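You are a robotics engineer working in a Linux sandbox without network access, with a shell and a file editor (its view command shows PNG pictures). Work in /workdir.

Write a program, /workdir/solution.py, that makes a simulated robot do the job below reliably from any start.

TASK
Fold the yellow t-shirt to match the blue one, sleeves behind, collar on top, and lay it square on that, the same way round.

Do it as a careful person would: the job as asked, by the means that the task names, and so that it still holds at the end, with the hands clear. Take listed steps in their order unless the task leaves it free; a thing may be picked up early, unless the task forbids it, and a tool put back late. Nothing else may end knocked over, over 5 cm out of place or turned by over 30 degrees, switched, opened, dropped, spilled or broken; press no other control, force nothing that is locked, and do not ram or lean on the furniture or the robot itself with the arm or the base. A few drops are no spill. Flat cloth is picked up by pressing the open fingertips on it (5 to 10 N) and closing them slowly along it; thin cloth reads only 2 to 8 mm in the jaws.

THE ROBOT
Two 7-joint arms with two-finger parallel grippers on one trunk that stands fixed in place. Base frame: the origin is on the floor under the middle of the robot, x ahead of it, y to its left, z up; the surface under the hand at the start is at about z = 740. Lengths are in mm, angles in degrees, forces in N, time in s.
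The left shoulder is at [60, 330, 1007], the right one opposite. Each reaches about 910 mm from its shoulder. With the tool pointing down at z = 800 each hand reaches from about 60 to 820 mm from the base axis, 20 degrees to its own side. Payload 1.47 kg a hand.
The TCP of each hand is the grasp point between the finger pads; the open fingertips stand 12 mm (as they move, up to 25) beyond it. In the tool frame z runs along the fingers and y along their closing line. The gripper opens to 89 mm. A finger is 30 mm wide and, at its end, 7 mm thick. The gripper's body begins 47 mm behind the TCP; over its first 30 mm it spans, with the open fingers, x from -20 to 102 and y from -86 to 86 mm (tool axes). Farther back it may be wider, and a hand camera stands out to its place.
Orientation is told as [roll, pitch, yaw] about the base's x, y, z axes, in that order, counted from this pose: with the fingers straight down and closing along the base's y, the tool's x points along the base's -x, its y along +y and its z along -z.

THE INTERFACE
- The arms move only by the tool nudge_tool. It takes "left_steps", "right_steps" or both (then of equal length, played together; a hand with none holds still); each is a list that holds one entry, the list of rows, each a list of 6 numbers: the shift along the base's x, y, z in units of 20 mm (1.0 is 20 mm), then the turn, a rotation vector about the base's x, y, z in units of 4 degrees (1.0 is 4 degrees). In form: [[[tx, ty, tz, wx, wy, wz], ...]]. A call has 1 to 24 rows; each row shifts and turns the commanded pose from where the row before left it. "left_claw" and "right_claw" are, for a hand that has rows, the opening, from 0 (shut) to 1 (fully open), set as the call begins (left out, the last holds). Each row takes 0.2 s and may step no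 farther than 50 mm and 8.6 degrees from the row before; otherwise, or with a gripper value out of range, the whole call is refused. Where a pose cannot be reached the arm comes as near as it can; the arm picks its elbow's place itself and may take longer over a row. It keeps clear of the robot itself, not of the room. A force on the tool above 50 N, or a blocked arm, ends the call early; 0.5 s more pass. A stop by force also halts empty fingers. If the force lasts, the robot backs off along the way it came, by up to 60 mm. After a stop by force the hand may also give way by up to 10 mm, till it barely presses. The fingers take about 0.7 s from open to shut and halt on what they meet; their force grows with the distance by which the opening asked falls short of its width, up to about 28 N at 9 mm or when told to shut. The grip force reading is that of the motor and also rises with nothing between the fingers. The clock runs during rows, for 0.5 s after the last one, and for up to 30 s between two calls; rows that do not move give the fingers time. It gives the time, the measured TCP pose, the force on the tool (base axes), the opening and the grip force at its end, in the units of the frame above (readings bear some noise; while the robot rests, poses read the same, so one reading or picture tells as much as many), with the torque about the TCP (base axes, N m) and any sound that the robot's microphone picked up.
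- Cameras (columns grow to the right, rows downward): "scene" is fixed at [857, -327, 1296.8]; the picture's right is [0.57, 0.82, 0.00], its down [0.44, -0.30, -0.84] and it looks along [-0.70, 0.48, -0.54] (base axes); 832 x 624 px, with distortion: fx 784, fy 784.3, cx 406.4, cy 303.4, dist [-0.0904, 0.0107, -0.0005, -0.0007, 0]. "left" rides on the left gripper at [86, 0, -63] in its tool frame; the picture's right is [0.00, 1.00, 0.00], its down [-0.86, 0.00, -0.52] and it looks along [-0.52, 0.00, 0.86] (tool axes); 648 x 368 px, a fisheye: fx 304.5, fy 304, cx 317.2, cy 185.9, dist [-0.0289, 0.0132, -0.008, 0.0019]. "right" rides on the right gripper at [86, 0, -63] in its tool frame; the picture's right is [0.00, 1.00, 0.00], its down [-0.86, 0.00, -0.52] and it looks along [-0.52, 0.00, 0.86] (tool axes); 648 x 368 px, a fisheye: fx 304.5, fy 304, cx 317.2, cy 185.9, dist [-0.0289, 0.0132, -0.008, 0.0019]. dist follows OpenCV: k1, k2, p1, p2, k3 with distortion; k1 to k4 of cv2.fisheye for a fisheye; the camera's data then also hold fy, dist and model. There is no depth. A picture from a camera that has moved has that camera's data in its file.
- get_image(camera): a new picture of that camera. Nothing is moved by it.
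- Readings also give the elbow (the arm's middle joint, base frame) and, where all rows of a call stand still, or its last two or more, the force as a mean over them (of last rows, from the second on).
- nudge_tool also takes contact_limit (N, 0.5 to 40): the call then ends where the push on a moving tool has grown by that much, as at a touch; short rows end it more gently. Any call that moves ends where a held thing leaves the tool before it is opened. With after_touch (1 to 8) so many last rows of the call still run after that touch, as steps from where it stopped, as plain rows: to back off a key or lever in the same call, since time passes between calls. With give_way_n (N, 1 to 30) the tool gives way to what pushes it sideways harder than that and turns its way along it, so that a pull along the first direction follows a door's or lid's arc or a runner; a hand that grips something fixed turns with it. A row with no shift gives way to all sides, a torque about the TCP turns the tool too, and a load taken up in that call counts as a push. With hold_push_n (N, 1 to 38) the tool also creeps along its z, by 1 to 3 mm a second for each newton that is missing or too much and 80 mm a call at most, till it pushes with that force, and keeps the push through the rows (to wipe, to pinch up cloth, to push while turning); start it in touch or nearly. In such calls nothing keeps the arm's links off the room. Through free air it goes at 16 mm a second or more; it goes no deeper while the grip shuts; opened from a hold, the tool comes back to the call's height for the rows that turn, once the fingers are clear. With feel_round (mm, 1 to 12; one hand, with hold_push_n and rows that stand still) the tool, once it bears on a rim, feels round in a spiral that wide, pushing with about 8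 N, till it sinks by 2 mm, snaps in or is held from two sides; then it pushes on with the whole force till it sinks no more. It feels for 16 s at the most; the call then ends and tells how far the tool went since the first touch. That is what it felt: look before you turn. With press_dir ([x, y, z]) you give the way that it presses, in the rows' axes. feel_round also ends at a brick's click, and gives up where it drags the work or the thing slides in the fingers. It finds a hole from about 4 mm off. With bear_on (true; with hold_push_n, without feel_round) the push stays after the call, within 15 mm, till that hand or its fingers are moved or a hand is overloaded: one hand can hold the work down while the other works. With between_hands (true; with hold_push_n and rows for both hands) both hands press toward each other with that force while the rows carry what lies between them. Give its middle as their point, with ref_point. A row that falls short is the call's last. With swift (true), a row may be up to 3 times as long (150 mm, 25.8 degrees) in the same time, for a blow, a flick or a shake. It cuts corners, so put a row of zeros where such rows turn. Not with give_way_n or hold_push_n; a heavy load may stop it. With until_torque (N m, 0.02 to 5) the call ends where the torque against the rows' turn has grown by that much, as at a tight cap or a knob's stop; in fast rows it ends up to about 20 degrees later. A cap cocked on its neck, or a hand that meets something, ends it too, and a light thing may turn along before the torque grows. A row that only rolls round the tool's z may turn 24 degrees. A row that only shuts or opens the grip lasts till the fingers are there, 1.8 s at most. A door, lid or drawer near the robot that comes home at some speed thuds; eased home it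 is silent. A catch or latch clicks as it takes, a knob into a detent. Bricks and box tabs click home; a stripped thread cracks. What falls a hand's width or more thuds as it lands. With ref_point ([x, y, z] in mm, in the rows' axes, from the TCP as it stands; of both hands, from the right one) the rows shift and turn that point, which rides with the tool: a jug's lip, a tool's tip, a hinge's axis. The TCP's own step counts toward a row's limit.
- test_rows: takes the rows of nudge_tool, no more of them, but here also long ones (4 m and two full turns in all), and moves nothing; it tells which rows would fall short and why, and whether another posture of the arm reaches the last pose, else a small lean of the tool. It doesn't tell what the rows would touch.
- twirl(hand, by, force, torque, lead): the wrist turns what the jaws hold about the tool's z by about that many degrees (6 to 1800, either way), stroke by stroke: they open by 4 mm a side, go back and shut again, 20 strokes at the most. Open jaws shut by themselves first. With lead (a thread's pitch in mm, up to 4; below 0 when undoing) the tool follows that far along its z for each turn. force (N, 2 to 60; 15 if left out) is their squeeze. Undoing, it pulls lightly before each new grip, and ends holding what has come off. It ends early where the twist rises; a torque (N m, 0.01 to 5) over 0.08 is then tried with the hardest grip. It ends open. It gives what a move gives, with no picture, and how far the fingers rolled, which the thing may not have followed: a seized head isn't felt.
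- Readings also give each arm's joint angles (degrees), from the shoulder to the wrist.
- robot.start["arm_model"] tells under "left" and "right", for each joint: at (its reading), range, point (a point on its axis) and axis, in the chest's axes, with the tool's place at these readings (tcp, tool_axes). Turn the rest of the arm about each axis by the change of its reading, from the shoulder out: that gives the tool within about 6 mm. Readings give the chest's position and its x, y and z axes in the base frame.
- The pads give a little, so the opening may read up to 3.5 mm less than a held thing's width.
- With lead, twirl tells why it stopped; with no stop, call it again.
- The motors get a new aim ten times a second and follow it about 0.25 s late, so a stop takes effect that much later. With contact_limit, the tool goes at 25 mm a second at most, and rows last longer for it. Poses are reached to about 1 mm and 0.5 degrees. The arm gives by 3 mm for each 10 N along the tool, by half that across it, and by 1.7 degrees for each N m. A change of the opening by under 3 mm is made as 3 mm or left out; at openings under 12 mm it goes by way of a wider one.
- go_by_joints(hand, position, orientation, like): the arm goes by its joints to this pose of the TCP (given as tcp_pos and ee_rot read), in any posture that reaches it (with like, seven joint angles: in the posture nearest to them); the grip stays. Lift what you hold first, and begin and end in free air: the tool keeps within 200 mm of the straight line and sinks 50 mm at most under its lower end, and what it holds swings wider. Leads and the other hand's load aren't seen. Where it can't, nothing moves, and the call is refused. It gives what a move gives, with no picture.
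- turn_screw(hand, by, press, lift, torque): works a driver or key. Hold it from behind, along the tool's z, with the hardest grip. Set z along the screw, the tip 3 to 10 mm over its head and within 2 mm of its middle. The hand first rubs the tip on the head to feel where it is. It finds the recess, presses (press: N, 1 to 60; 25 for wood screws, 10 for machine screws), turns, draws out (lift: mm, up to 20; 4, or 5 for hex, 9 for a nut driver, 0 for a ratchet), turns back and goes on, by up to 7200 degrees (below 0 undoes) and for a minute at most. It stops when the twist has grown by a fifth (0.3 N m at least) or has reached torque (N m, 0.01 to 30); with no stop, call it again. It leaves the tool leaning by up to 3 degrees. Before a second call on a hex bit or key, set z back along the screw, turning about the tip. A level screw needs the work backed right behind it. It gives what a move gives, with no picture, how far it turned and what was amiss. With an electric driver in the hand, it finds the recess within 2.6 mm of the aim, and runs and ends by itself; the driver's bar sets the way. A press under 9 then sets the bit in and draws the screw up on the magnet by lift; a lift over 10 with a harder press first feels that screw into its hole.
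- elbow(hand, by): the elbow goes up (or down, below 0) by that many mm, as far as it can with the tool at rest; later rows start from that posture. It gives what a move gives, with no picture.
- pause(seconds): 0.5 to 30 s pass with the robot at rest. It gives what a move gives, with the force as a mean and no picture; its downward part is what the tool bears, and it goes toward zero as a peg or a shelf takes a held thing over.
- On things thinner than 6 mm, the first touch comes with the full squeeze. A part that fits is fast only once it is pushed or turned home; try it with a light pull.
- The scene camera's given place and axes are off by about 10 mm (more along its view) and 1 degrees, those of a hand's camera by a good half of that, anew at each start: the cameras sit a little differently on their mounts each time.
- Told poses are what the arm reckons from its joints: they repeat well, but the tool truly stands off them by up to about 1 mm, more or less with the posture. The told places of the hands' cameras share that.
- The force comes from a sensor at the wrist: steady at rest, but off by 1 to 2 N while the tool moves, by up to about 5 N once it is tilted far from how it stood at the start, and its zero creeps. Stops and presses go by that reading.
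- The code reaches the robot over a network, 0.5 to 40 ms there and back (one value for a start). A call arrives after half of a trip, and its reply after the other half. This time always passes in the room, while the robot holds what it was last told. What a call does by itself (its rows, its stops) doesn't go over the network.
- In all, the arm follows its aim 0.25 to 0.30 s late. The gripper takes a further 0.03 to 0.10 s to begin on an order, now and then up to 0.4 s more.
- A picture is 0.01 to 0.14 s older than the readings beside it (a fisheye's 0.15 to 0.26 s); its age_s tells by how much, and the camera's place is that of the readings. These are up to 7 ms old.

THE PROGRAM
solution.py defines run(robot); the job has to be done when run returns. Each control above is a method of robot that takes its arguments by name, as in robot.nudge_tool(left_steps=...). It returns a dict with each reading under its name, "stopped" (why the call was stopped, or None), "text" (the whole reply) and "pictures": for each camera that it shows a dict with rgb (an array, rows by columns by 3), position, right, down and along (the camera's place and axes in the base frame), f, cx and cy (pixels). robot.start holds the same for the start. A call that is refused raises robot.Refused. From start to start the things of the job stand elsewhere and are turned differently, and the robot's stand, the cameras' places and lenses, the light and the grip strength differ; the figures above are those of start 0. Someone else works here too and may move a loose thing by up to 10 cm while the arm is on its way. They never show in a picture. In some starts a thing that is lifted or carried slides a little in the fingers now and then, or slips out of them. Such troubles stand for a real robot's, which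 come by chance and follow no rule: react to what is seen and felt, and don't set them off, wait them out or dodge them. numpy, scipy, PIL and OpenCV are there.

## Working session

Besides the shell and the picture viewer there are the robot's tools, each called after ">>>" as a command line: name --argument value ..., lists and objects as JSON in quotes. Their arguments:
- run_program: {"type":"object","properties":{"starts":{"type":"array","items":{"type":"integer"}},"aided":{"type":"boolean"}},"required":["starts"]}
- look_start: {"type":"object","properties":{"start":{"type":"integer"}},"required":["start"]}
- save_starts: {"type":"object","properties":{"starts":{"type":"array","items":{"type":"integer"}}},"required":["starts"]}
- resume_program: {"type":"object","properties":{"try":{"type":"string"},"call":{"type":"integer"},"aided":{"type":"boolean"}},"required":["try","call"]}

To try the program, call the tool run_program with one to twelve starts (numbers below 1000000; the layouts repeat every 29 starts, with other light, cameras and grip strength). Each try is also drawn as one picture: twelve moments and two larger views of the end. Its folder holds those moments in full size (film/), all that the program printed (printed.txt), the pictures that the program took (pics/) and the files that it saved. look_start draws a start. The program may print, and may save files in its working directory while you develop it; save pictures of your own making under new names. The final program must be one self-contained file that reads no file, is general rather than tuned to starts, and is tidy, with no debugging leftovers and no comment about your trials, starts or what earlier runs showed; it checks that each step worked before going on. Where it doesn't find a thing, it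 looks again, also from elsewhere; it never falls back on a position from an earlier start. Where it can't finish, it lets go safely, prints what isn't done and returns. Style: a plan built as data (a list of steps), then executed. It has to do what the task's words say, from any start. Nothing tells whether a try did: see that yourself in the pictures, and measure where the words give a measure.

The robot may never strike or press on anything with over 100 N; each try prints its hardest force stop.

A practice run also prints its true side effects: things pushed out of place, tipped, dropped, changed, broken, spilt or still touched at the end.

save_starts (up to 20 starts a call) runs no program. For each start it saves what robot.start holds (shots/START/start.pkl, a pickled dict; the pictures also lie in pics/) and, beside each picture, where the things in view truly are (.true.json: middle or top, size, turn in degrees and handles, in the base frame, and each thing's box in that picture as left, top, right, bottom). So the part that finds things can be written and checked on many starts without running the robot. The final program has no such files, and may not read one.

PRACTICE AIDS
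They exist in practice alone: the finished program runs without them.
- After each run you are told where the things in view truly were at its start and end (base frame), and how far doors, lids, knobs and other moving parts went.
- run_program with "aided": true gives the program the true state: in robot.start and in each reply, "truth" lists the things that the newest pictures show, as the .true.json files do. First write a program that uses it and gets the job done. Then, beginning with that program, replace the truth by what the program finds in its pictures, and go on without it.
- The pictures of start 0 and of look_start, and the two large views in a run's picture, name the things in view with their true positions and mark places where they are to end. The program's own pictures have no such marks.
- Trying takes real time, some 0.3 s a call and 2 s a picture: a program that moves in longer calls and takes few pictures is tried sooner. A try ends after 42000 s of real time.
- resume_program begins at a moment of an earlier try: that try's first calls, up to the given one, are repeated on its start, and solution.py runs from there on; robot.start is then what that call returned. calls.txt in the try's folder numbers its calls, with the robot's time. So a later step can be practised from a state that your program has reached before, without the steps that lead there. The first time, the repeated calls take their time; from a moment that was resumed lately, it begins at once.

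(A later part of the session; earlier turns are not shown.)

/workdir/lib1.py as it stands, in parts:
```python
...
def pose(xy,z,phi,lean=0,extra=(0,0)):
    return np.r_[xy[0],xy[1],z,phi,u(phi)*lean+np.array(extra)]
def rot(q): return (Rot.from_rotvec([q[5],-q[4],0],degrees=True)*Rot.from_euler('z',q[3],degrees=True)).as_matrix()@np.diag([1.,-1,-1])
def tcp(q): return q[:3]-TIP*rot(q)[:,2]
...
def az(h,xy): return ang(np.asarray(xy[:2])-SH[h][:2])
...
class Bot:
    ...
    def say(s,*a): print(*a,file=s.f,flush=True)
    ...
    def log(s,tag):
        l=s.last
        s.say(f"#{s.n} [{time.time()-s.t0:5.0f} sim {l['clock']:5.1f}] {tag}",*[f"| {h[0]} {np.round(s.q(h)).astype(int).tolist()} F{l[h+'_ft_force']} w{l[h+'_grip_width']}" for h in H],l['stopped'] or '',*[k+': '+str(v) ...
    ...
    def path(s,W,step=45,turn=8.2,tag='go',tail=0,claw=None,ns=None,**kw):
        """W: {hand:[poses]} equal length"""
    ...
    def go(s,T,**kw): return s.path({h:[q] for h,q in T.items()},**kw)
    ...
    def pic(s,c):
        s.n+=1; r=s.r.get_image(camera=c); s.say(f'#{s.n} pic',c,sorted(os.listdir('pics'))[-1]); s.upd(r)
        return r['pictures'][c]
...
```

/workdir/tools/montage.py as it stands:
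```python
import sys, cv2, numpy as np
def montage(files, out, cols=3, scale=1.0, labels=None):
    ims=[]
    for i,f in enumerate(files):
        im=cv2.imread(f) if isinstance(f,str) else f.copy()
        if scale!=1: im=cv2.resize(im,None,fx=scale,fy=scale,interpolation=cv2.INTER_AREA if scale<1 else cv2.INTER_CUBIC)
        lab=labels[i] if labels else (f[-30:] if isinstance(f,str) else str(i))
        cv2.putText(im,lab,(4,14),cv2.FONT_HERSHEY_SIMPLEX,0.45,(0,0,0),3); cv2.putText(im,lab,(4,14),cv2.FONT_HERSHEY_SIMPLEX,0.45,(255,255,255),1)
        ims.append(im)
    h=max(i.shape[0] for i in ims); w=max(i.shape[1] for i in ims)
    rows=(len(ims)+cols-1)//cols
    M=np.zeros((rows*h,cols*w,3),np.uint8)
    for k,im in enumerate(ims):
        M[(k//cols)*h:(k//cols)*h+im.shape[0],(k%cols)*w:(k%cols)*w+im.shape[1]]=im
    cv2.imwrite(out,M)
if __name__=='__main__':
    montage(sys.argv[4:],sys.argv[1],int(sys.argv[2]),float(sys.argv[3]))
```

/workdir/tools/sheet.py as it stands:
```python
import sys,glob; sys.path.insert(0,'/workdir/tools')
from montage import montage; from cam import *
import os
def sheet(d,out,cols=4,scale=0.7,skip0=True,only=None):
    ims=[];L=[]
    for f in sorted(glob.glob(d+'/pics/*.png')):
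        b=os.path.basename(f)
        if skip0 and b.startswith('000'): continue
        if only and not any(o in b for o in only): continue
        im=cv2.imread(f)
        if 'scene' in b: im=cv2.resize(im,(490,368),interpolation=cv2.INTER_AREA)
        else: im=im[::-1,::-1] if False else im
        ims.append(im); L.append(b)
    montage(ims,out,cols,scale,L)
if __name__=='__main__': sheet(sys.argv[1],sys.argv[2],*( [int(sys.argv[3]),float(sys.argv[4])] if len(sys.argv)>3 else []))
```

View /workdir/view/z.jpg

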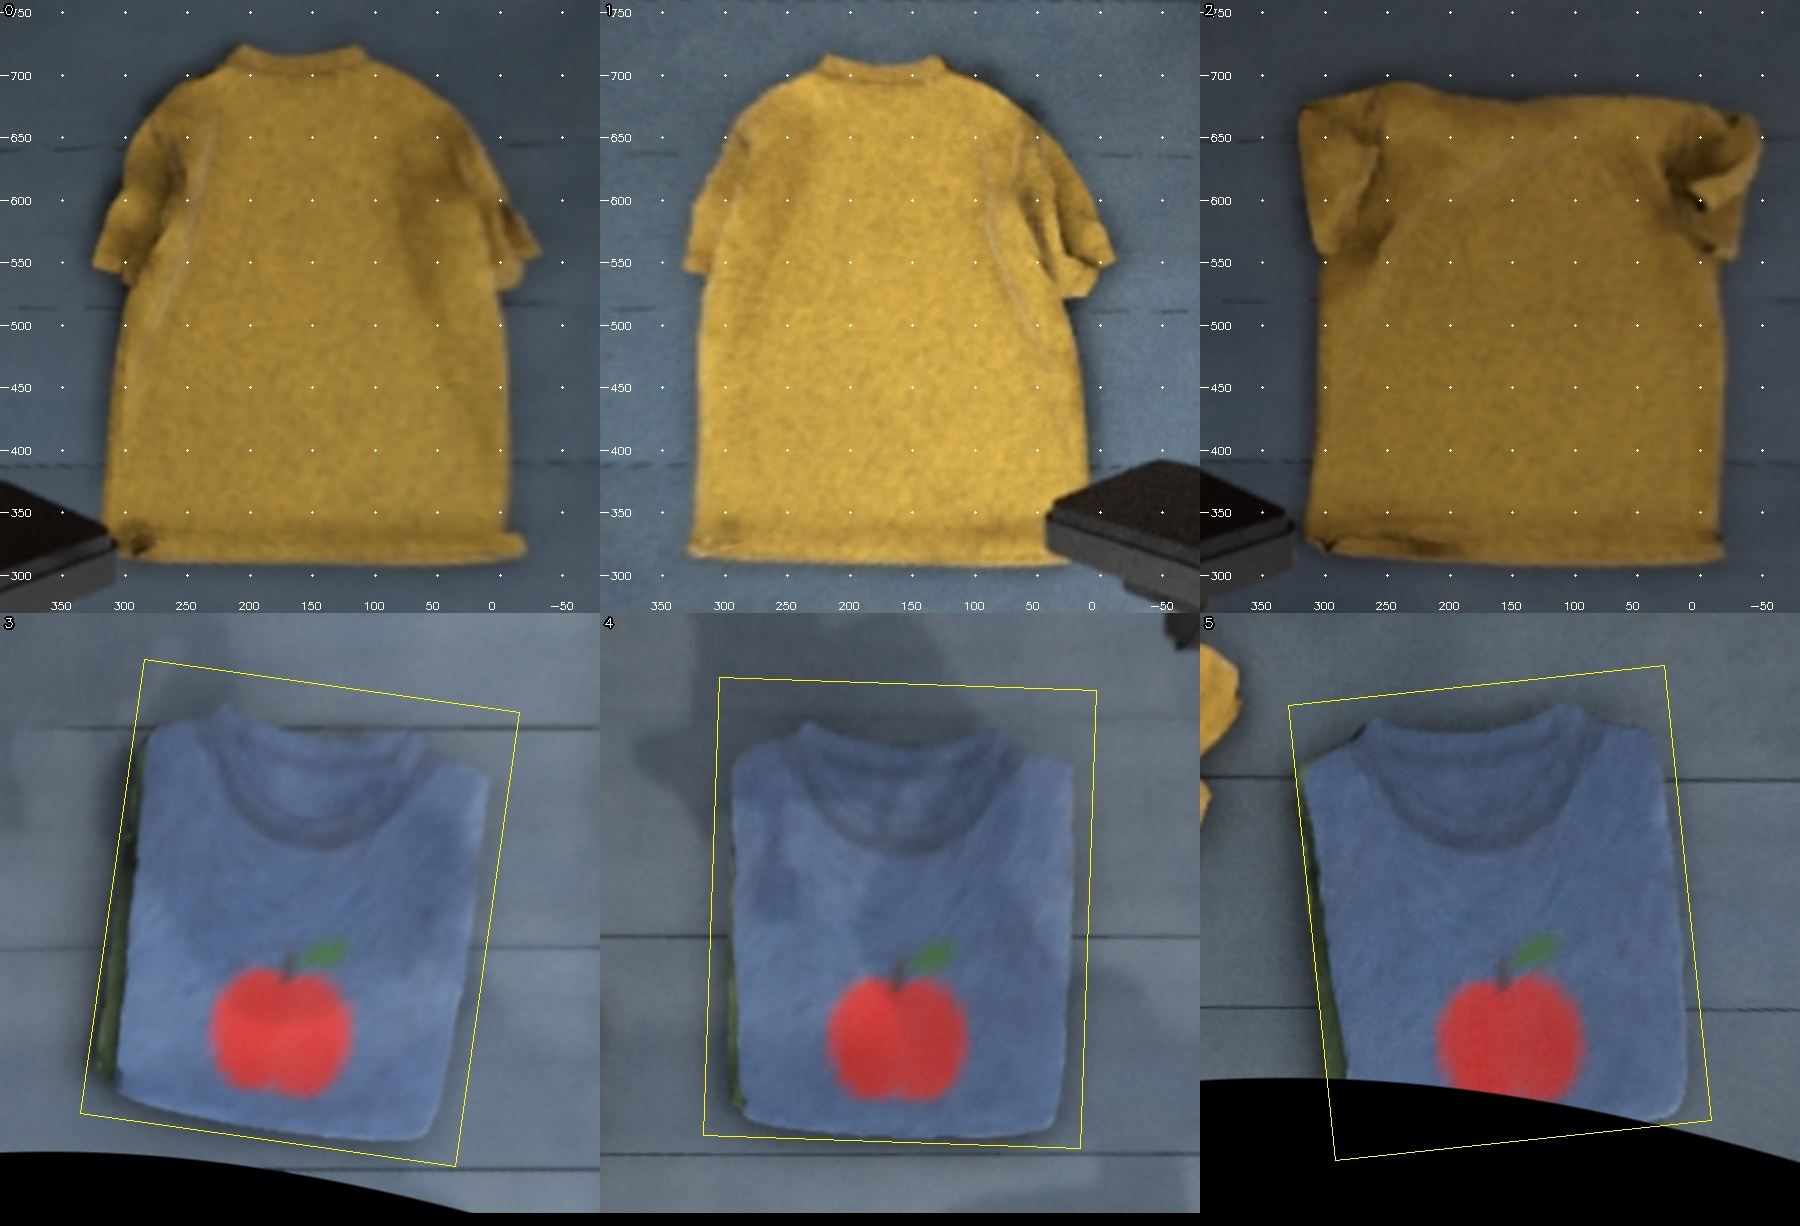

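```bash
cd /workdir
cat > solution.py <<'E'
import sys,os; sys.path.insert(0,'/workdir')
from lib1 import *
def run(robot):
    b=Bot(robot); st=int(os.getcwd().split('start')[-1])
    for h,y in(('left',330),('right',-230)):
        q=pose((560,y),1080,az(h,(560,y)),25); a=az(h,q)
        e=Rot.from_matrix(rot(q)@np.diag([-1.,1,-1])).as_euler('xyz',degrees=True)
        try:
            b.last=robot.go_by_joints(hand=h,position=tcp(q).tolist(),orientation=e.tolist(),like=[-a if h=='left' else a,15,0,90,0,90,0]); b.phi[h]=a; b.log('joints')
            b.say(b.last[h+'_joint angles'])
        except robot.Refused as x: b.say('refused',x)
    V=[((560,330,1080,0,25),(560,-230,1080,11,25)),
       ((540,300,1170,-90,50),(540,-200,1170,90,50)),
       ((430,260,1000,-45,55),(430,-200,1000,45,55)),
       ((620,250,1000,-125,35),(620,-200,1000,125,35)),
       ((520,200,1120,60,30),(520,-200,1120,-50,30))]
    for l,r in V:
        b.go({h:pose(v[:2],*v[2:]) for h,v in zip(H,(l,r))},tag='view',tail=1); b.say(b.last['left_joint angles'],b.last['right_joint angles'])
        b.pic('left'); b.pic('right')
    if st==0:
        b.go({'left':pose((520,150),1050,0,0),'right':pose((500,-150),1060,90,120)},claw={'left':0.45}); b.pic('right')
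        b.go({'left':pose((520,150),1050,-90,0)}); b.pic('right')
        b.go({'left':pose((520,200),1000,-90,40),'right':pose((520,-150),1000,90,40)})
        for rows in ([[0,-6,0,0,0,0],[0,-2,0,0,0,0],[0,-2,0,0,0,0]],[[5,0,0,0,0,0],[20,0,0,0,0,0],[0,0,5,0,0,0]],[[1,0,0,0,0,5]]):
            r=robot.test_rows(left_steps=[rows],right_steps=[[[0,-x[1],0,0,0,0] for x in rows]]); b.say(r)
E
cp solution.py /tmp/calrun.py
```

```text
(no output)
```

>>> run_program --starts '[0,4,8,17,18,24]'

```text
start 0: the program ran to its end; ended at 35 s after 26 calls; force stops 0; side effects: none; picture: runs/007_start0/film.png
truly, at the start (base frame, mm): yellow t-shirt middle [525.0, 89.0, 766.0], its own corners (two of the hem, then the upper outer ends) [[541.0, 79.0, 741.0], [518.0, 142.0, 741.0], [503.0, 181.0, 745.0], [577.0, 5.0, 741.0]], the middle of its top edge [545.0, 202.0, 741.0], 24% lying open; folded blue t-shirt middle [552.0, -238.0, 771.0], turned -116.0 degrees; folded green t-shirt middle [561.0, -234.0, 750.0], turned -119.0 degrees
truly, at the end (base frame, mm): yellow t-shirt middle [525.0, 89.0, 766.0], its own corners (two of the hem, then the upper outer ends) [[541.0, 79.0, 741.0], [518.0, 142.0, 741.0], [503.0, 181.0, 745.0], [577.0, 5.0, 741.0]], the middle of its top edge [545.0, 202.0, 741.0], 24% lying open; folded blue t-shirt middle [552.0, -238.0, 771.0], turned -116.0 degrees; folded green t-shirt middle [561.0, -234.0, 750.0], turned -119.0 degrees

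start 4: the program ran to its end; ended at 23 s after 18 calls; force stops 0; side effects: none; picture: runs/007_start4/film.png
truly, at the start (base frame, mm): yellow t-shirt middle [552.0, 238.0, 766.0], its own corners (two of the hem, then the upper outer ends) [[569.0, 228.0, 741.0], [542.0, 290.0, 741.0], [525.0, 329.0, 745.0], [608.0, 156.0, 741.0]], the middle of its top edge [566.0, 351.0, 741.0], 24% lying open; folded blue t-shirt middle [570.0, 16.0, 771.0], turned -118.0 degrees; folded green t-shirt middle [579.0, 19.0, 750.0], turned -121.0 degrees
truly, at the end (base frame, mm): yellow t-shirt middle [552.0, 238.0, 766.0], its own corners (two of the hem, then the upper outer ends) [[569.0, 228.0, 741.0], [542.0, 290.0, 741.0], [525.0, 329.0, 745.0], [608.0, 156.0, 741.0]], the middle of its top edge [566.0, 351.0, 741.0], 24% lying open; folded blue t-shirt middle [570.0, 16.0, 771.0], turned -118.0 degrees; folded green t-shirt middle [579.0, 19.0, 750.0], turned -121.0 degrees

start 8: the program ran to its end; ended at 23 s after 18 calls; force stops 0; side effects: none; picture: runs/007_start8/film.png
truly, at the start (base frame, mm): yellow t-shirt middle [493.0, -56.0, 766.0], its own corners (two of the hem, then the upper outer ends) [[510.0, -62.0, 741.0], [475.0, -5.0, 741.0], [453.0, 30.0, 745.0], [560.0, -128.0, 741.0]], the middle of its top edge [490.0, 59.0, 741.0], 24% lying open; folded blue t-shirt middle [494.0, -379.0, 771.0], turned -87.0 degrees; folded green t-shirt middle [506.0, -373.0, 750.0], turned -89.0 degrees
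truly, at the end (base frame, mm): yellow t-shirt middle [493.0, -56.0, 766.0], its own corners (two of the hem, then the upper outer ends) [[510.0, -62.0, 741.0], [475.0, -5.0, 741.0], [453.0, 30.0, 745.0], [560.0, -128.0, 741.0]], the middle of its top edge [490.0, 59.0, 741.0], 24% lying open; folded blue t-shirt middle [494.0, -379.0, 771.0], turned -87.0 degrees; folded green t-shirt middle [506.0, -373.0, 750.0], turned -89.0 degrees

start 17: the program ran to its end; ended at 23 s after 18 calls; force stops 0; side effects: none; picture: runs/007_start17/film.png
truly, at the start (base frame, mm): yellow t-shirt middle [377.0, 361.0, 766.0], its own corners (two of the hem, then the upper outer ends) [[394.0, 352.0, 741.0], [368.0, 414.0, 741.0], [351.0, 452.0, 745.0], [432.0, 279.0, 741.0]], the middle of its top edge [392.0, 475.0, 741.0], 24% lying open; folded blue t-shirt middle [461.0, 20.0, 771.0], turned -73.0 degrees; folded green t-shirt middle [470.0, 31.0, 750.0], turned -75.0 degrees
truly, at the end (base frame, mm): yellow t-shirt middle [377.0, 361.0, 766.0], its own corners (two of the hem, then the upper outer ends) [[394.0, 352.0, 741.0], [368.0, 414.0, 741.0], [351.0, 452.0, 745.0], [432.0, 279.0, 741.0]], the middle of its top edge [392.0, 475.0, 741.0], 24% lying open; folded blue t-shirt middle [461.0, 20.0, 771.0], turned -73.0 degrees; folded green t-shirt middle [470.0, 31.0, 750.0], turned -75.0 degrees

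start 18: the program ran to its end; ended at 23 s after 18 calls; force stops 0; side effects: none; picture: runs/007_start18/film.png
truly, at the start (base frame, mm): yellow t-shirt middle [478.0, -27.0, 766.0], its own corners (two of the hem, then the upper outer ends) [[497.0, -29.0, 741.0], [450.0, 19.0, 741.0], [420.0, 48.0, 745.0], [560.0, -82.0, 741.0]], the middle of its top edge [449.0, 85.0, 741.0], 24% lying open; folded blue t-shirt middle [619.0, -328.0, 771.0], turned -116.0 degrees; folded green t-shirt middle [628.0, -324.0, 750.0], turned -118.0 degrees
truly, at the end (base frame, mm): yellow t-shirt middle [478.0, -27.0, 766.0], its own corners (two of the hem, then the upper outer ends) [[497.0, -29.0, 741.0], [450.0, 19.0, 741.0], [420.0, 48.0, 745.0], [560.0, -82.0, 741.0]], the middle of its top edge [449.0, 85.0, 741.0], 24% lying open; folded blue t-shirt middle [619.0, -328.0, 771.0], turned -116.0 degrees; folded green t-shirt middle [628.0, -324.0, 750.0], turned -118.0 degrees

start 24: the program ran to its end; ended at 23 s after 18 calls; force stops 0; side effects: none; picture: runs/007_start24/film.png
truly, at the start (base frame, mm): yellow t-shirt middle [489.0, -6.0, 766.0], its own corners (two of the hem, then the upper outer ends) [[507.0, -12.0, 741.0], [470.0, 43.0, 741.0], [446.0, 78.0, 745.0], [559.0, -76.0, 741.0]], the middle of its top edge [482.0, 108.0, 741.0], 24% lying open; folded blue t-shirt middle [546.0, -421.0, 771.0], turned -100.0 degrees; folded green t-shirt middle [556.0, -424.0, 750.0], turned -102.0 degrees
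truly, at the end (base frame, mm): yellow t-shirt middle [489.0, -6.0, 766.0], its own corners (two of the hem, then the upper outer ends) [[507.0, -12.0, 741.0], [470.0, 43.0, 741.0], [446.0, 78.0, 745.0], [559.0, -76.0, 741.0]], the middle of its top edge [482.0, 108.0, 741.0], 24% lying open; folded blue t-shirt middle [546.0, -421.0, 771.0], turned -100.0 degrees
```

```bash
cd /workdir; sed 's/F\[[^]]*\]//g' runs/007_start0/log.txt | grep -v ' pic ' | cut -c1-900; grep -h -E "refused|reach|stopped" runs/007_start{4,8,17,18,24}/log.txt | cut -c1-300; grep -A1 joints runs/007_start{4,8,17,18,24}/log.txt -h | grep '^\['; python3 tools/sheet.py runs/007_start0 view/s.jpg 4 0.7
```

```text
#0 [    3 sim   4.0] joints | l [560, 330, 1080, 0, 25, 0]  w88.8 | r [424, -186, 1036, 180, 0, 0]  w88.8 
[30.2, -19.0, -26.0, 120.8, -12.6, 51.7, 9.2]
#0 [    6 sim   7.6] joints | l [560, 330, 1080, 0, 25, 0]  w88.8 | r [560, -230, 1080, 11, 25, 5]  w88.8 
[45.3, -17.5, -29.7, 119.1, -12.9, 51.6, 9.4]
#1 [    9 sim   8.5] view | l [560, 330, 1080, 0, 25, 0]  w88.8 | r [560, -229, 1080, 11, 25, 5]  w88.8 
[30.3, -18.9, -26.3, 120.6, -12.0, 52.0, 8.7] [45.2, -17.3, -29.5, 118.9, -13.1, 51.7, 10.0]
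#4 [   15 sim  11.7] view | l [540, 300, 1170, -90, 0, -50]  w88.8 | r [541, -200, 1170, 90, 0, 50]  w88.8 
[28.5, 15.5, -62.1, 81.4, 59.2, 115.1, -111.0] [94.2, -16.0, -91.4, 92.7, 33.9, 85.4, -90.2]
#7 [   20 sim  13.8] view | l [429, 260, 1000, -45, 39, -39]  w88.8 | r [430, -200, 1000, 45, 39, 39]  w88.8 
[20.7, -53.5, -26.8, 166.8, 38.0, 28.5, -77.1] [35.0, -53.2, -24.9, 169.7, 32.7, 14.7, -62.6]
#10 [   26 sim  16.9] view | l [621, 250, 1001, -125, -20, -29]  w88.8 | r [620, -200, 1000, 125, -20, 29]  w88.8 
[11.0, 46.5, -36.3, 48.7, 49.7, 117.2, -134.5] [19.1, 46.9, -43.3, 51.2, 55.3, 116.2, -132.6]
#13 [   36 sim  23.1] view | l [523, 202, 1116, 53, 14, 24]  w88.8 | r [524, -200, 1115, -43, 18, -21]  w88.8 
#14 [   37 sim  24.0] view | l [520, 200, 1120, 60, 15, 26]  w88.8 | r [520, -200, 1120, -50, 19, -23]  w88.8 
[41.0, -2.2, -8.8, 95.6, -30.0, 88.2, 94.0] [100.4, 65.5, -121.2, 101.1, 40.6, 87.4, 32.8]
#17 [   45 sim  29.6] go | l [520, 151, 1050, 0, 0, 0]  w40.4 | r [500, -150, 1060, 89, 1, 120]  w88.8 
#19 [   50 sim  32.5] go | l [520, 150, 1050, -90, 0, 0]  w40.4 | r [500, -150, 1060, 89, 1, 120]  w88.8 
#21 [   54 sim  35.1] go | l [520, 200, 1000, -90, 0, -40]  w40.4 | r [520, -150, 1001, 90, 0, 40]  w88.8 
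{'stopped': None, 'text': 'every row is in reach', 'every row is in reach': '', 'pictures': {}}
{'stopped': None, 'text': 'left hand would fall short: row 2, 3 (row 2: the arm is stretched; short by 269.0 mm and 0.0 degrees; no clear posture reaches the last pose from here)', 'left hand would fall short': 'row 2, 3 (row 2: the arm is stretched; short by 269.0 mm and 0.0 degrees; no clear posture reaches the last pose from here)', 'pictures': {}}
{'stopped': None, 'text': 'every row is in reach', 'every row is in reach': '', 'pictures': {}}
[-29.1, -18.6, 25.2, 120.6, 11.8, 52.0, -8.7]
[-23.0, -17.4, 30.0, 118.9, 12.9, 51.7, -9.0]
[-29.4, -19.0, 25.4, 121.0, 12.1, 51.5, -8.7]
[-23.6, -17.5, 30.5, 118.8, 13.1, 52.0, -9.4]
[-28.6, -18.8, 24.9, 120.9, 11.5, 51.5, -8.5]
[-23.2, -17.5, 30.1, 119.0, 13.1, 51.7, -9.7]
[-30.8, -19.2, 26.6, 120.9, 12.7, 51.8, -9.4]
[45.7, -17.4, -30.0, 118.8, -12.9, 51.9, 9.4]
[-30.2, -18.9, 26.1, 120.7, 12.2, 51.9, -8.9]
[-22.4, -17.3, 29.4, 119.0, 13.0, 51.7, -9.3]
```

View /workdir/view/s.jpg

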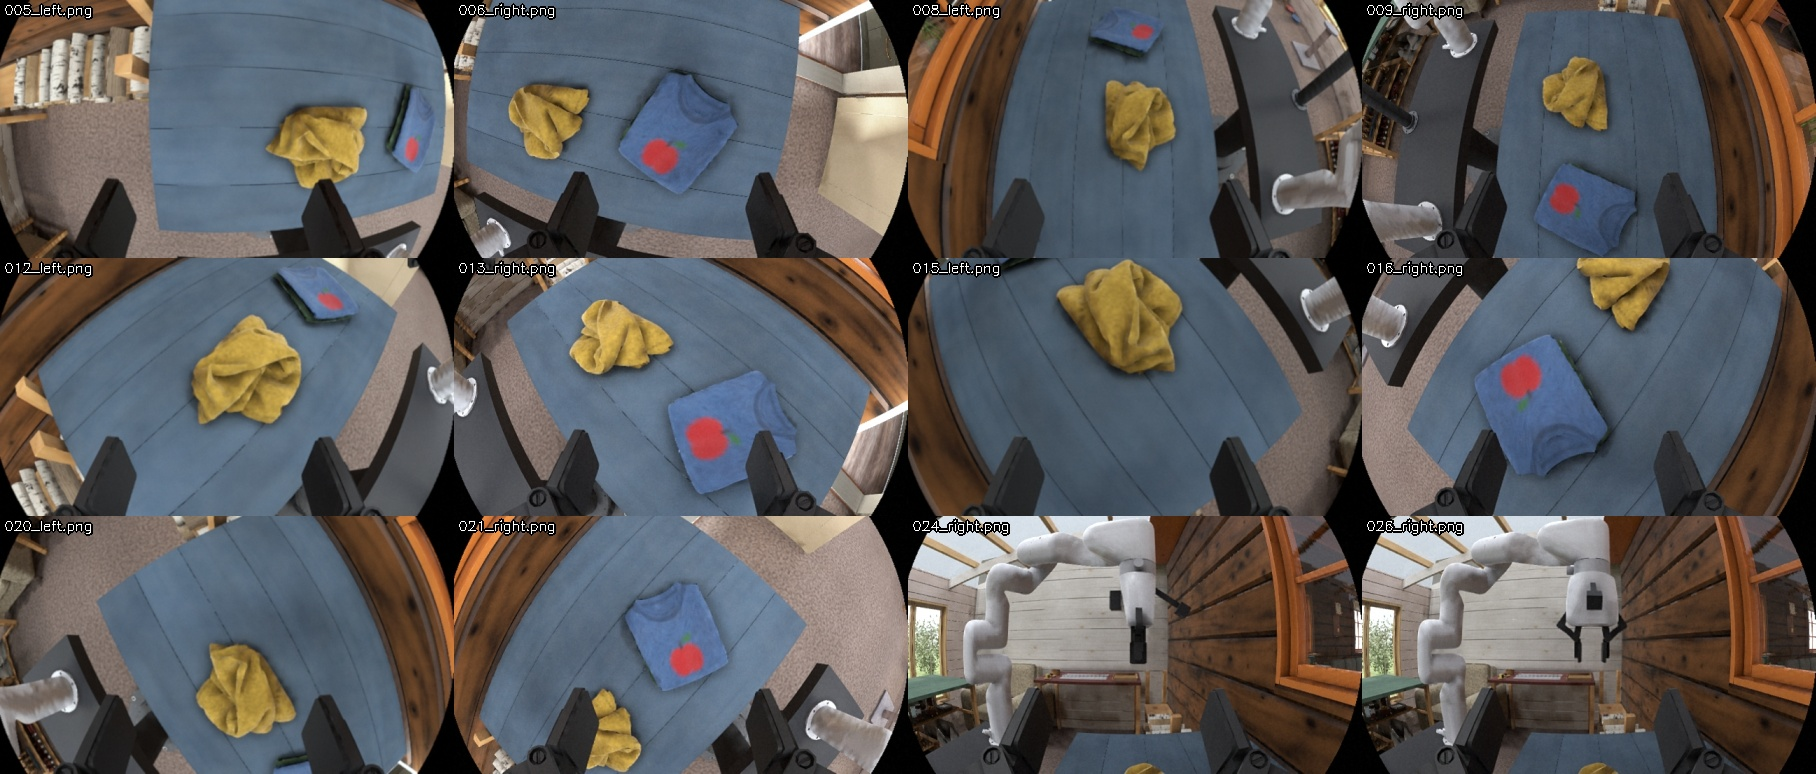

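```bash
cd /workdir && ls && cat lib1.py && ls tools runs view
```

```text
__pycache__
lib0.py
lib1.py
pics
runs
shots
solution.py
start0
tools
view
import numpy as np, cv2, time, json, os
from scipy.spatial.transform import Rotation as Rot
H=('left','right'); SH={'left':np.array([60,330,1007.]),'right':np.array([60,-330,1007.])}
TIP=24.5; TZ=740.
OTHER={'left':'right','right':'left'}
def u(a): a=np.radians(a); return np.array([np.cos(a),np.sin(a)])
def ang(v): return np.degrees(np.arctan2(v[1],v[0]))
def wrap(a): return (a+180)%360-180
def pose(xy,z,phi,lean=0,extra=(0,0)):
    return np.r_[xy[0],xy[1],z,phi,u(phi)*lean+np.array(extra)]
def rot(q): return (Rot.from_rotvec([q[5],-q[4],0],degrees=True)*Rot.from_euler('z',q[3],degrees=True)).as_matrix()@np.diag([1.,-1,-1])
def tcp(q): return q[:3]-TIP*rot(q)[:,2]
def stretch(h,q):
    z=rot(q)[:,2]; d=q[:3]-271.3*z-SH[h]; a=d@z; p=np.linalg.norm(d-a*z)
    return np.hypot(a,p-76)
def az(h,xy): return ang(np.asarray(xy[:2])-SH[h][:2])
def reachable(h,q,lim=625):
    q=q.copy(); r=u(az(h,q)); tgt=r*100; l0=q[4:].copy()
    for t in np.linspace(0,1,41):
        q[4:]=l0+(tgt-l0)*t
        if stretch(h,q)<lim: break
    return q
def pinch_pose(h,xy,phi,z=TZ,lean=0):
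    a=az(h,xy); phi=a+(phi-a+90)%180-90
    best=None
    for dphi in range(0,91,10):
        f=phi+np.clip(a-phi,-dphi,dphi)
        for l in range(lean,51,5):
            q=pose(xy,z+14.7*np.sin(np.radians(l)),f,l)
            if stretch(h,q)<630: return q
    return q
class Bot:
    def __init__(s,robot):
        s.r=robot; s.last=robot.start; s.t0=time.time(); s.f=open('log.txt','a'); s.tr=None; s.n=0
        s.phi={}
        for h in H:
            q=s.q(h,0); a=az(h,q); j=s.last[h+'_joint angles'][6]
            est=a+(j if h=='left' else -j)
            s.phi[h]=est+wrap(q[3]-est)
        s.upd(robot.start)
    def say(s,*a): print(*a,file=s.f,flush=True)
    def R(s,h): return Rot.from_euler('xyz',s.last[h+'_ee_rot'],degrees=True).as_matrix()@np.diag([-1.,1,-1])
    def q(s,h,ref=None):
        R=s.R(h); z=R[:,2]; t=np.degrees(np.arccos(np.clip(-z[2],-1,1))); l=z[:2]/(np.hypot(*z[:2])+1e-9)*t
        x=Rot.from_rotvec([l[1],-l[0],0],degrees=True).inv().apply(R[:,0])
        ref=s.phi[h] if ref is None else ref
        return np.r_[np.array(s.last[h+'_tcp_pos'])+TIP*z,ref+wrap(ang(x)-ref),l]
    def upd(s,r):
        for t in r.get('truth',[]) or []:
            if 'yellow' in t['name']:
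                s.tr=t; s.say('      T',{k:t[k] for k in('own_corners','neck','lies_open','top_z')})
    def log(s,tag):
        l=s.last
        s.say(f"#{s.n} [{time.time()-s.t0:5.0f} sim {l['clock']:5.1f}] {tag}",*[f"| {h[0]} {np.round(s.q(h)).astype(int).tolist()} F{l[h+'_ft_force']} w{l[h+'_grip_width']}" for h in H],l['stopped'] or '',*[k+': '+str(v) for k,v in l.items() if 'reach' in k or 'sound' in k or 'clear' in k])
    def call(s,tag='',**kw):
        s.n+=1; s.last=s.r.nudge_tool(**kw); s.log(tag); return s.last
    def path(s,W,step=45,turn=8.2,tag='go',tail=0,claw=None,ns=None,**kw):
        """W: {hand:[poses]} equal length"""
        if kw.get('swift') and step==45: step,turn=110,20
        cur={h:s.q(h) for h in W}; rows={h:[] for h in W}; ph={h:[] for h in W}
        for k in range(len(next(iter(W.values())))):
            n=ns[k] if ns else 1
            while True:
                seg={}
                for h in W:
                    Q=[cur[h]+(W[h][k]-cur[h])*i/n for i in range(n+1)]
                    P=np.array([tcp(q) for q in Q]); Rs=Rot.from_matrix([rot(q) for q in Q])
                    seg[h]=(np.diff(P,axis=0),(Rs[1:]*Rs[:-1].inv()).as_rotvec(degrees=True),[q[3] for q in Q[1:]])
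                if all(np.linalg.norm(a,axis=1).max()<=step and np.linalg.norm(b,axis=1).max()<=turn for a,b,_ in seg.values()) and n>=max(abs(W[h][k][3]-cur[h][3]) for h in W)/turn*0.5: break
                n+=1
            for h in W:
                rows[h]+=np.c_[seg[h][0]/20,seg[h][1]/4].tolist(); ph[h]+=seg[h][2]; cur[h]=W[h][k]
        for h in W: rows[h]+=[[0]*6]*tail; ph[h]+=[ph[h][-1]]*tail
        N=len(next(iter(rows.values())))
        for h,v in (claw or {}).items(): kw[h+'_claw']=v
        for i in range(0,N,24):
            for h in W: s.phi[h]=ph[h][min(i+24,N)-1]
            s.call(tag,**{h+'_steps':[r[i:i+24]] for h,r in rows.items()},**kw)
            if s.last['stopped']: break
        return s.last
    def go(s,T,**kw): return s.path({h:[q] for h,q in T.items()},**kw)
    def still(s,hands,n=1,claw=None,tag='still',**kw):
        return s.call(tag,**{h+'_steps':[[[0]*6]*n] for h in hands},**({h+'_claw':claw for h in hands} if claw is not None else {}),**kw)
    def pause(s,t): s.n+=1; s.last=s.r.pause(seconds=t); s.log('pause')
    def pic(s,c):
        s.n+=1; r=s.r.get_image(camera=c); s.say(f'#{s.n} pic',c,sorted(os.listdir('pics'))[-1]); s.upd(r)
        return r['pictures'][c]
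    def up(s,q,dz): q=q.copy(); q[2]+=dz; return q
    def pinch(s,T,opening=0.45,force=7,above=45,direct=True):
        s.path({h:[s.up(q,130),s.up(q,above)] for h,q in T.items()},claw={h:opening for h in T},tag='over')
        s.go({h:s.up(q,4) for h,q in T.items()},step=12,contact_limit=4,tag='touch')
        s.still(T,1,hold_push_n=force,press_dir=[0,0,-1],tag='press')
        s.still(T,2,claw=0,hold_push_n=force,press_dir=[0,0,-1],tag='shut')
    def release(s,hands,opening=0.5):
        s.still(hands,1,claw=opening,tag='open')
        s.go({h:s.up(s.q(h),90) for h in hands},tag='clear')
    def survey(s,c=(560,170)):
        s.go({'left':pose((c[0],c[1]+230),1170,-90,55),'right':pose((c[0],c[1]-230),1170,90,55)},claw={'left':1,'right':1},tag='survey')
        return s.pic('left'),s.pic('right')
runs:
002_start1
004_start0
005_start0
005_start1
005_start10
005_start11
005_start2
005_start3
005_start4
005_start5
005_start6
005_start7
005_start8
005_start9
006_start0
006_start1
006_start11
006_start22
006_start26
006_start9
007_start0
007_start17
007_start18
007_start24
007_start4
007_start8

tools:
cam.py
fake.py
montage.py
osheet.py
sheet.py

view:
h.jpg
o.jpg
o1.jpg
o2.jpg
r.jpg
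r2.jpg
s.jpg
s0.jpg
s1.jpg
s11.jpg
s22.jpg
s26.jpg
s9.jpg
z.jpg
```

```bash
cd /workdir && cat tools/cam.py tools/fake.py tools/osheet.py tools/sheet.py; cat /tmp/calrun.py
```

```text
import numpy as np, cv2, json, pickle
def project(cam, P):
    P=np.asarray(P,float)
    d=P-np.asarray(cam['position'])
    x=d@np.asarray(cam['right']); y=d@np.asarray(cam['down']); z=d@np.asarray(cam['along'])
    k=cam['dist']
    if cam['model']=='fisheye':
        r=np.hypot(x,y)+1e-9; t=np.arctan2(r,z); t2=t*t
        s=t*(1+t2*(k[0]+t2*(k[1]+t2*(k[2]+t2*k[3]))))/r
        u,v=x*s,y*s; ok=t<1.25
    else:
        zz=np.maximum(z,1e-6); a,b=x/zz,y/zz; r2=a*a+b*b
        s=1+r2*(k[0]+r2*(k[1]+r2*k[4]))
        u=a*s+2*k[2]*a*b+k[3]*(r2+2*a*a); v=b*s+k[2]*(r2+2*b*b)+2*k[3]*a*b; ok=(z>1)&(r2<1)
    return np.stack([cam['f']*u+cam['cx'],cam['fy']*v+cam['cy']],-1),ok
def ortho(cam,z=740,xr=(100,1100),yr=(-800,800),res=2.0,rgb=None):
    xs=np.arange(xr[1],xr[0],-res); ys=np.arange(yr[1],yr[0],-res)
    X,Y=np.meshgrid(xs,ys,indexing='ij')
    uv,ok=project(cam,np.stack([X,Y,np.full_like(X,z)],-1))
    uv[~ok]=-10
    rgb=cam['rgb'] if rgb is None else rgb
    return cv2.remap(rgb,uv[...,0].astype('f4'),uv[...,1].astype('f4'),cv2.INTER_LINEAR)
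def load(png):
    c=json.load(open(png[:-4]+'.json')); c['rgb']=cv2.imread(png)[...,::-1].copy(); return c
def grid(im,xr=(100,1100),yr=(-800,800),res=2.0,step=100):
    im=im.copy()
    for x in range(int(np.ceil(xr[0]/step))*step,xr[1],step):
        r=int((xr[1]-x)/res); cv2.line(im,(0,r),(8,r),(255,255,255),1); cv2.putText(im,str(x),(10,r+4),0,0.35,(255,255,255),1)
        for y in range(int(np.ceil(yr[0]/step))*step,yr[1],step):
            cv2.circle(im,(int((yr[1]-y)/res),r),1,(255,255,255),-1)
    for y in range(int(np.ceil(yr[0]/step))*step,yr[1],step):
        c=int((yr[1]-y)/res); cv2.putText(im,str(y),(c-12,im.shape[0]-4),0,0.35,(255,255,255),1)
    return im
"""kinematic stand-in for the robot: checks row limits and python errors"""
import pickle, json, numpy as np, os, sys, copy
from scipy.spatial.transform import Rotation as Rot
class Fake:
    class Refused(Exception): pass
    def __init__(s,n):
        s.start=pickle.load(open(f'/workdir/shots/{n}/start.pkl','rb')); s.start['truth']=json.load(open(f'/workdir/shots/{n}/pics/000_right.true.json'))['things']
        s.st=dict(s.start)
    def nudge_tool(s,**kw):
        s.st=dict(s.st); L=set()
        for h in('left','right'):
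            if h+'_steps' in kw:
                rows=np.array(kw[h+'_steps'][0],float); L.add(len(rows)); k=3 if kw.get('swift') else 1
                assert 1<=len(rows)<=24 and np.linalg.norm(rows[:,:3],axis=1).max()*20<=50*k and np.linalg.norm(rows[:,3:],axis=1).max()*4<=8.6*k
                p=np.array(s.st[h+'_tcp_pos']); R=Rot.from_euler('xyz',s.st[h+'_ee_rot'],degrees=True)
                for r in rows: p=p+r[:3]*20; R=Rot.from_rotvec(r[3:]*4,degrees=True)*R
                s.st[h+'_tcp_pos']=p.tolist(); s.st[h+'_ee_rot']=R.as_euler('xyz',degrees=True).tolist()
                if h+'_claw' in kw: s.st[h+'_grip_width']=max(3,89*kw[h+'_claw'])
        assert len(L)==1; s.st['clock']+=0.2*L.pop()+0.6
        return s.st
    def pause(s,seconds): s.st['clock']+=seconds; return s.st
    def get_image(s,camera): return {'pictures':s.start['pictures'],'truth':s.start['truth']}
if __name__=='__main__':
    sys.path.insert(0,'/workdir'); import solution
    for n in sys.argv[1:]:
        d=f'/tmp/fake/x_start{n}'; os.makedirs(d+'/pics',exist_ok=True); os.chdir(d); open('pics/a','w'); open('log.txt','w')
        solution.run(Fake(int(n))); print(n,open('log.txt').read().count('\n'))
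import sys,glob,os,re; sys.path.insert(0,'/workdir/tools')
from montage import montage; from cam import *
def surveys(d):
    L=open(d+'/log.txt').read().split('\n'); out=[]
    for i,l in enumerate(L):
        if '] survey' in l:
            p=[x.split()[-1] for x in L[i+1:i+5] if ' pic ' in x]
            t=[eval(x.strip()[2:]) for x in L[i+1:i+5] if x.strip().startswith('T ')]
            out.append((p,t[0] if t else None))
    return out
if __name__=='__main__':
    ims=[];Ls=[]; xr=(220,860); yr=(-180,500); res=1.6
    for d in sys.argv[2:]:
        for p,t in surveys(d)[1:]:
            im=ortho(load(d+'/pics/'+p[1]),745,xr,yr,res)[...,::-1].copy()
            if t:
                for k,c in zip('HHSSN',t['own_corners']+[t['neck']]):
                    q=(int((yr[1]-c[1])/res),int((xr[1]-c[0])/res)); cv2.circle(im,q,3,(0,0,255),-1); cv2.putText(im,k,(q[0]+3,q[1]),0,0.5,(255,255,255),1)
            ims.append(im); Ls.append(d.split('/')[-1]+' '+p[1])
    montage(ims,sys.argv[1],3 if len(ims)<=9 else 4,1,Ls)
import sys,glob; sys.path.insert(0,'/workdir/tools')
from montage import montage; from cam import *
import os
def sheet(d,out,cols=4,scale=0.7,skip0=True,only=None):
    ims=[];L=[]
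    for f in sorted(glob.glob(d+'/pics/*.png')):
        b=os.path.basename(f)
        if skip0 and b.startswith('000'): continue
        if only and not any(o in b for o in only): continue
        im=cv2.imread(f)
        if 'scene' in b: im=cv2.resize(im,(490,368),interpolation=cv2.INTER_AREA)
        else: im=im[::-1,::-1] if False else im
        ims.append(im); L.append(b)
    montage(ims,out,cols,scale,L)
if __name__=='__main__': sheet(sys.argv[1],sys.argv[2],*( [int(sys.argv[3]),float(sys.argv[4])] if len(sys.argv)>3 else []))
import sys,os; sys.path.insert(0,'/workdir')
from lib1 import *
def run(robot):
    b=Bot(robot); st=int(os.getcwd().split('start')[-1])
    for h,y in(('left',330),('right',-230)):
        q=pose((560,y),1080,az(h,(560,y)),25); a=az(h,q)
        e=Rot.from_matrix(rot(q)@np.diag([-1.,1,-1])).as_euler('xyz',degrees=True)
        try:
            b.last=robot.go_by_joints(hand=h,position=tcp(q).tolist(),orientation=e.tolist(),like=[-a if h=='left' else a,15,0,90,0,90,0]); b.phi[h]=a; b.log('joints')
            b.say(b.last[h+'_joint angles'])
        except robot.Refused as x: b.say('refused',x)
    V=[((560,330,1080,0,25),(560,-230,1080,11,25)),
       ((540,300,1170,-90,50),(540,-200,1170,90,50)),
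       ((430,260,1000,-45,55),(430,-200,1000,45,55)),
       ((620,250,1000,-125,35),(620,-200,1000,125,35)),
       ((520,200,1120,60,30),(520,-200,1120,-50,30))]
    for l,r in V:
        b.go({h:pose(v[:2],*v[2:]) for h,v in zip(H,(l,r))},tag='view',tail=1); b.say(b.last['left_joint angles'],b.last['right_joint angles'])
        b.pic('left'); b.pic('right')
    if st==0:
        b.go({'left':pose((520,150),1050,0,0),'right':pose((500,-150),1060,90,120)},claw={'left':0.45}); b.pic('right')
        b.go({'left':pose((520,150),1050,-90,0)}); b.pic('right')
        b.go({'left':pose((520,200),1000,-90,40),'right':pose((520,-150),1000,90,40)})
        for rows in ([[0,-6,0,0,0,0],[0,-2,0,0,0,0],[0,-2,0,0,0,0]],[[5,0,0,0,0,0],[20,0,0,0,0,0],[0,0,5,0,0,0]],[[1,0,0,0,0,5]]):
            r=robot.test_rows(left_steps=[rows],right_steps=[[[0,-x[1],0,0,0,0] for x in rows]]); b.say(r)
```

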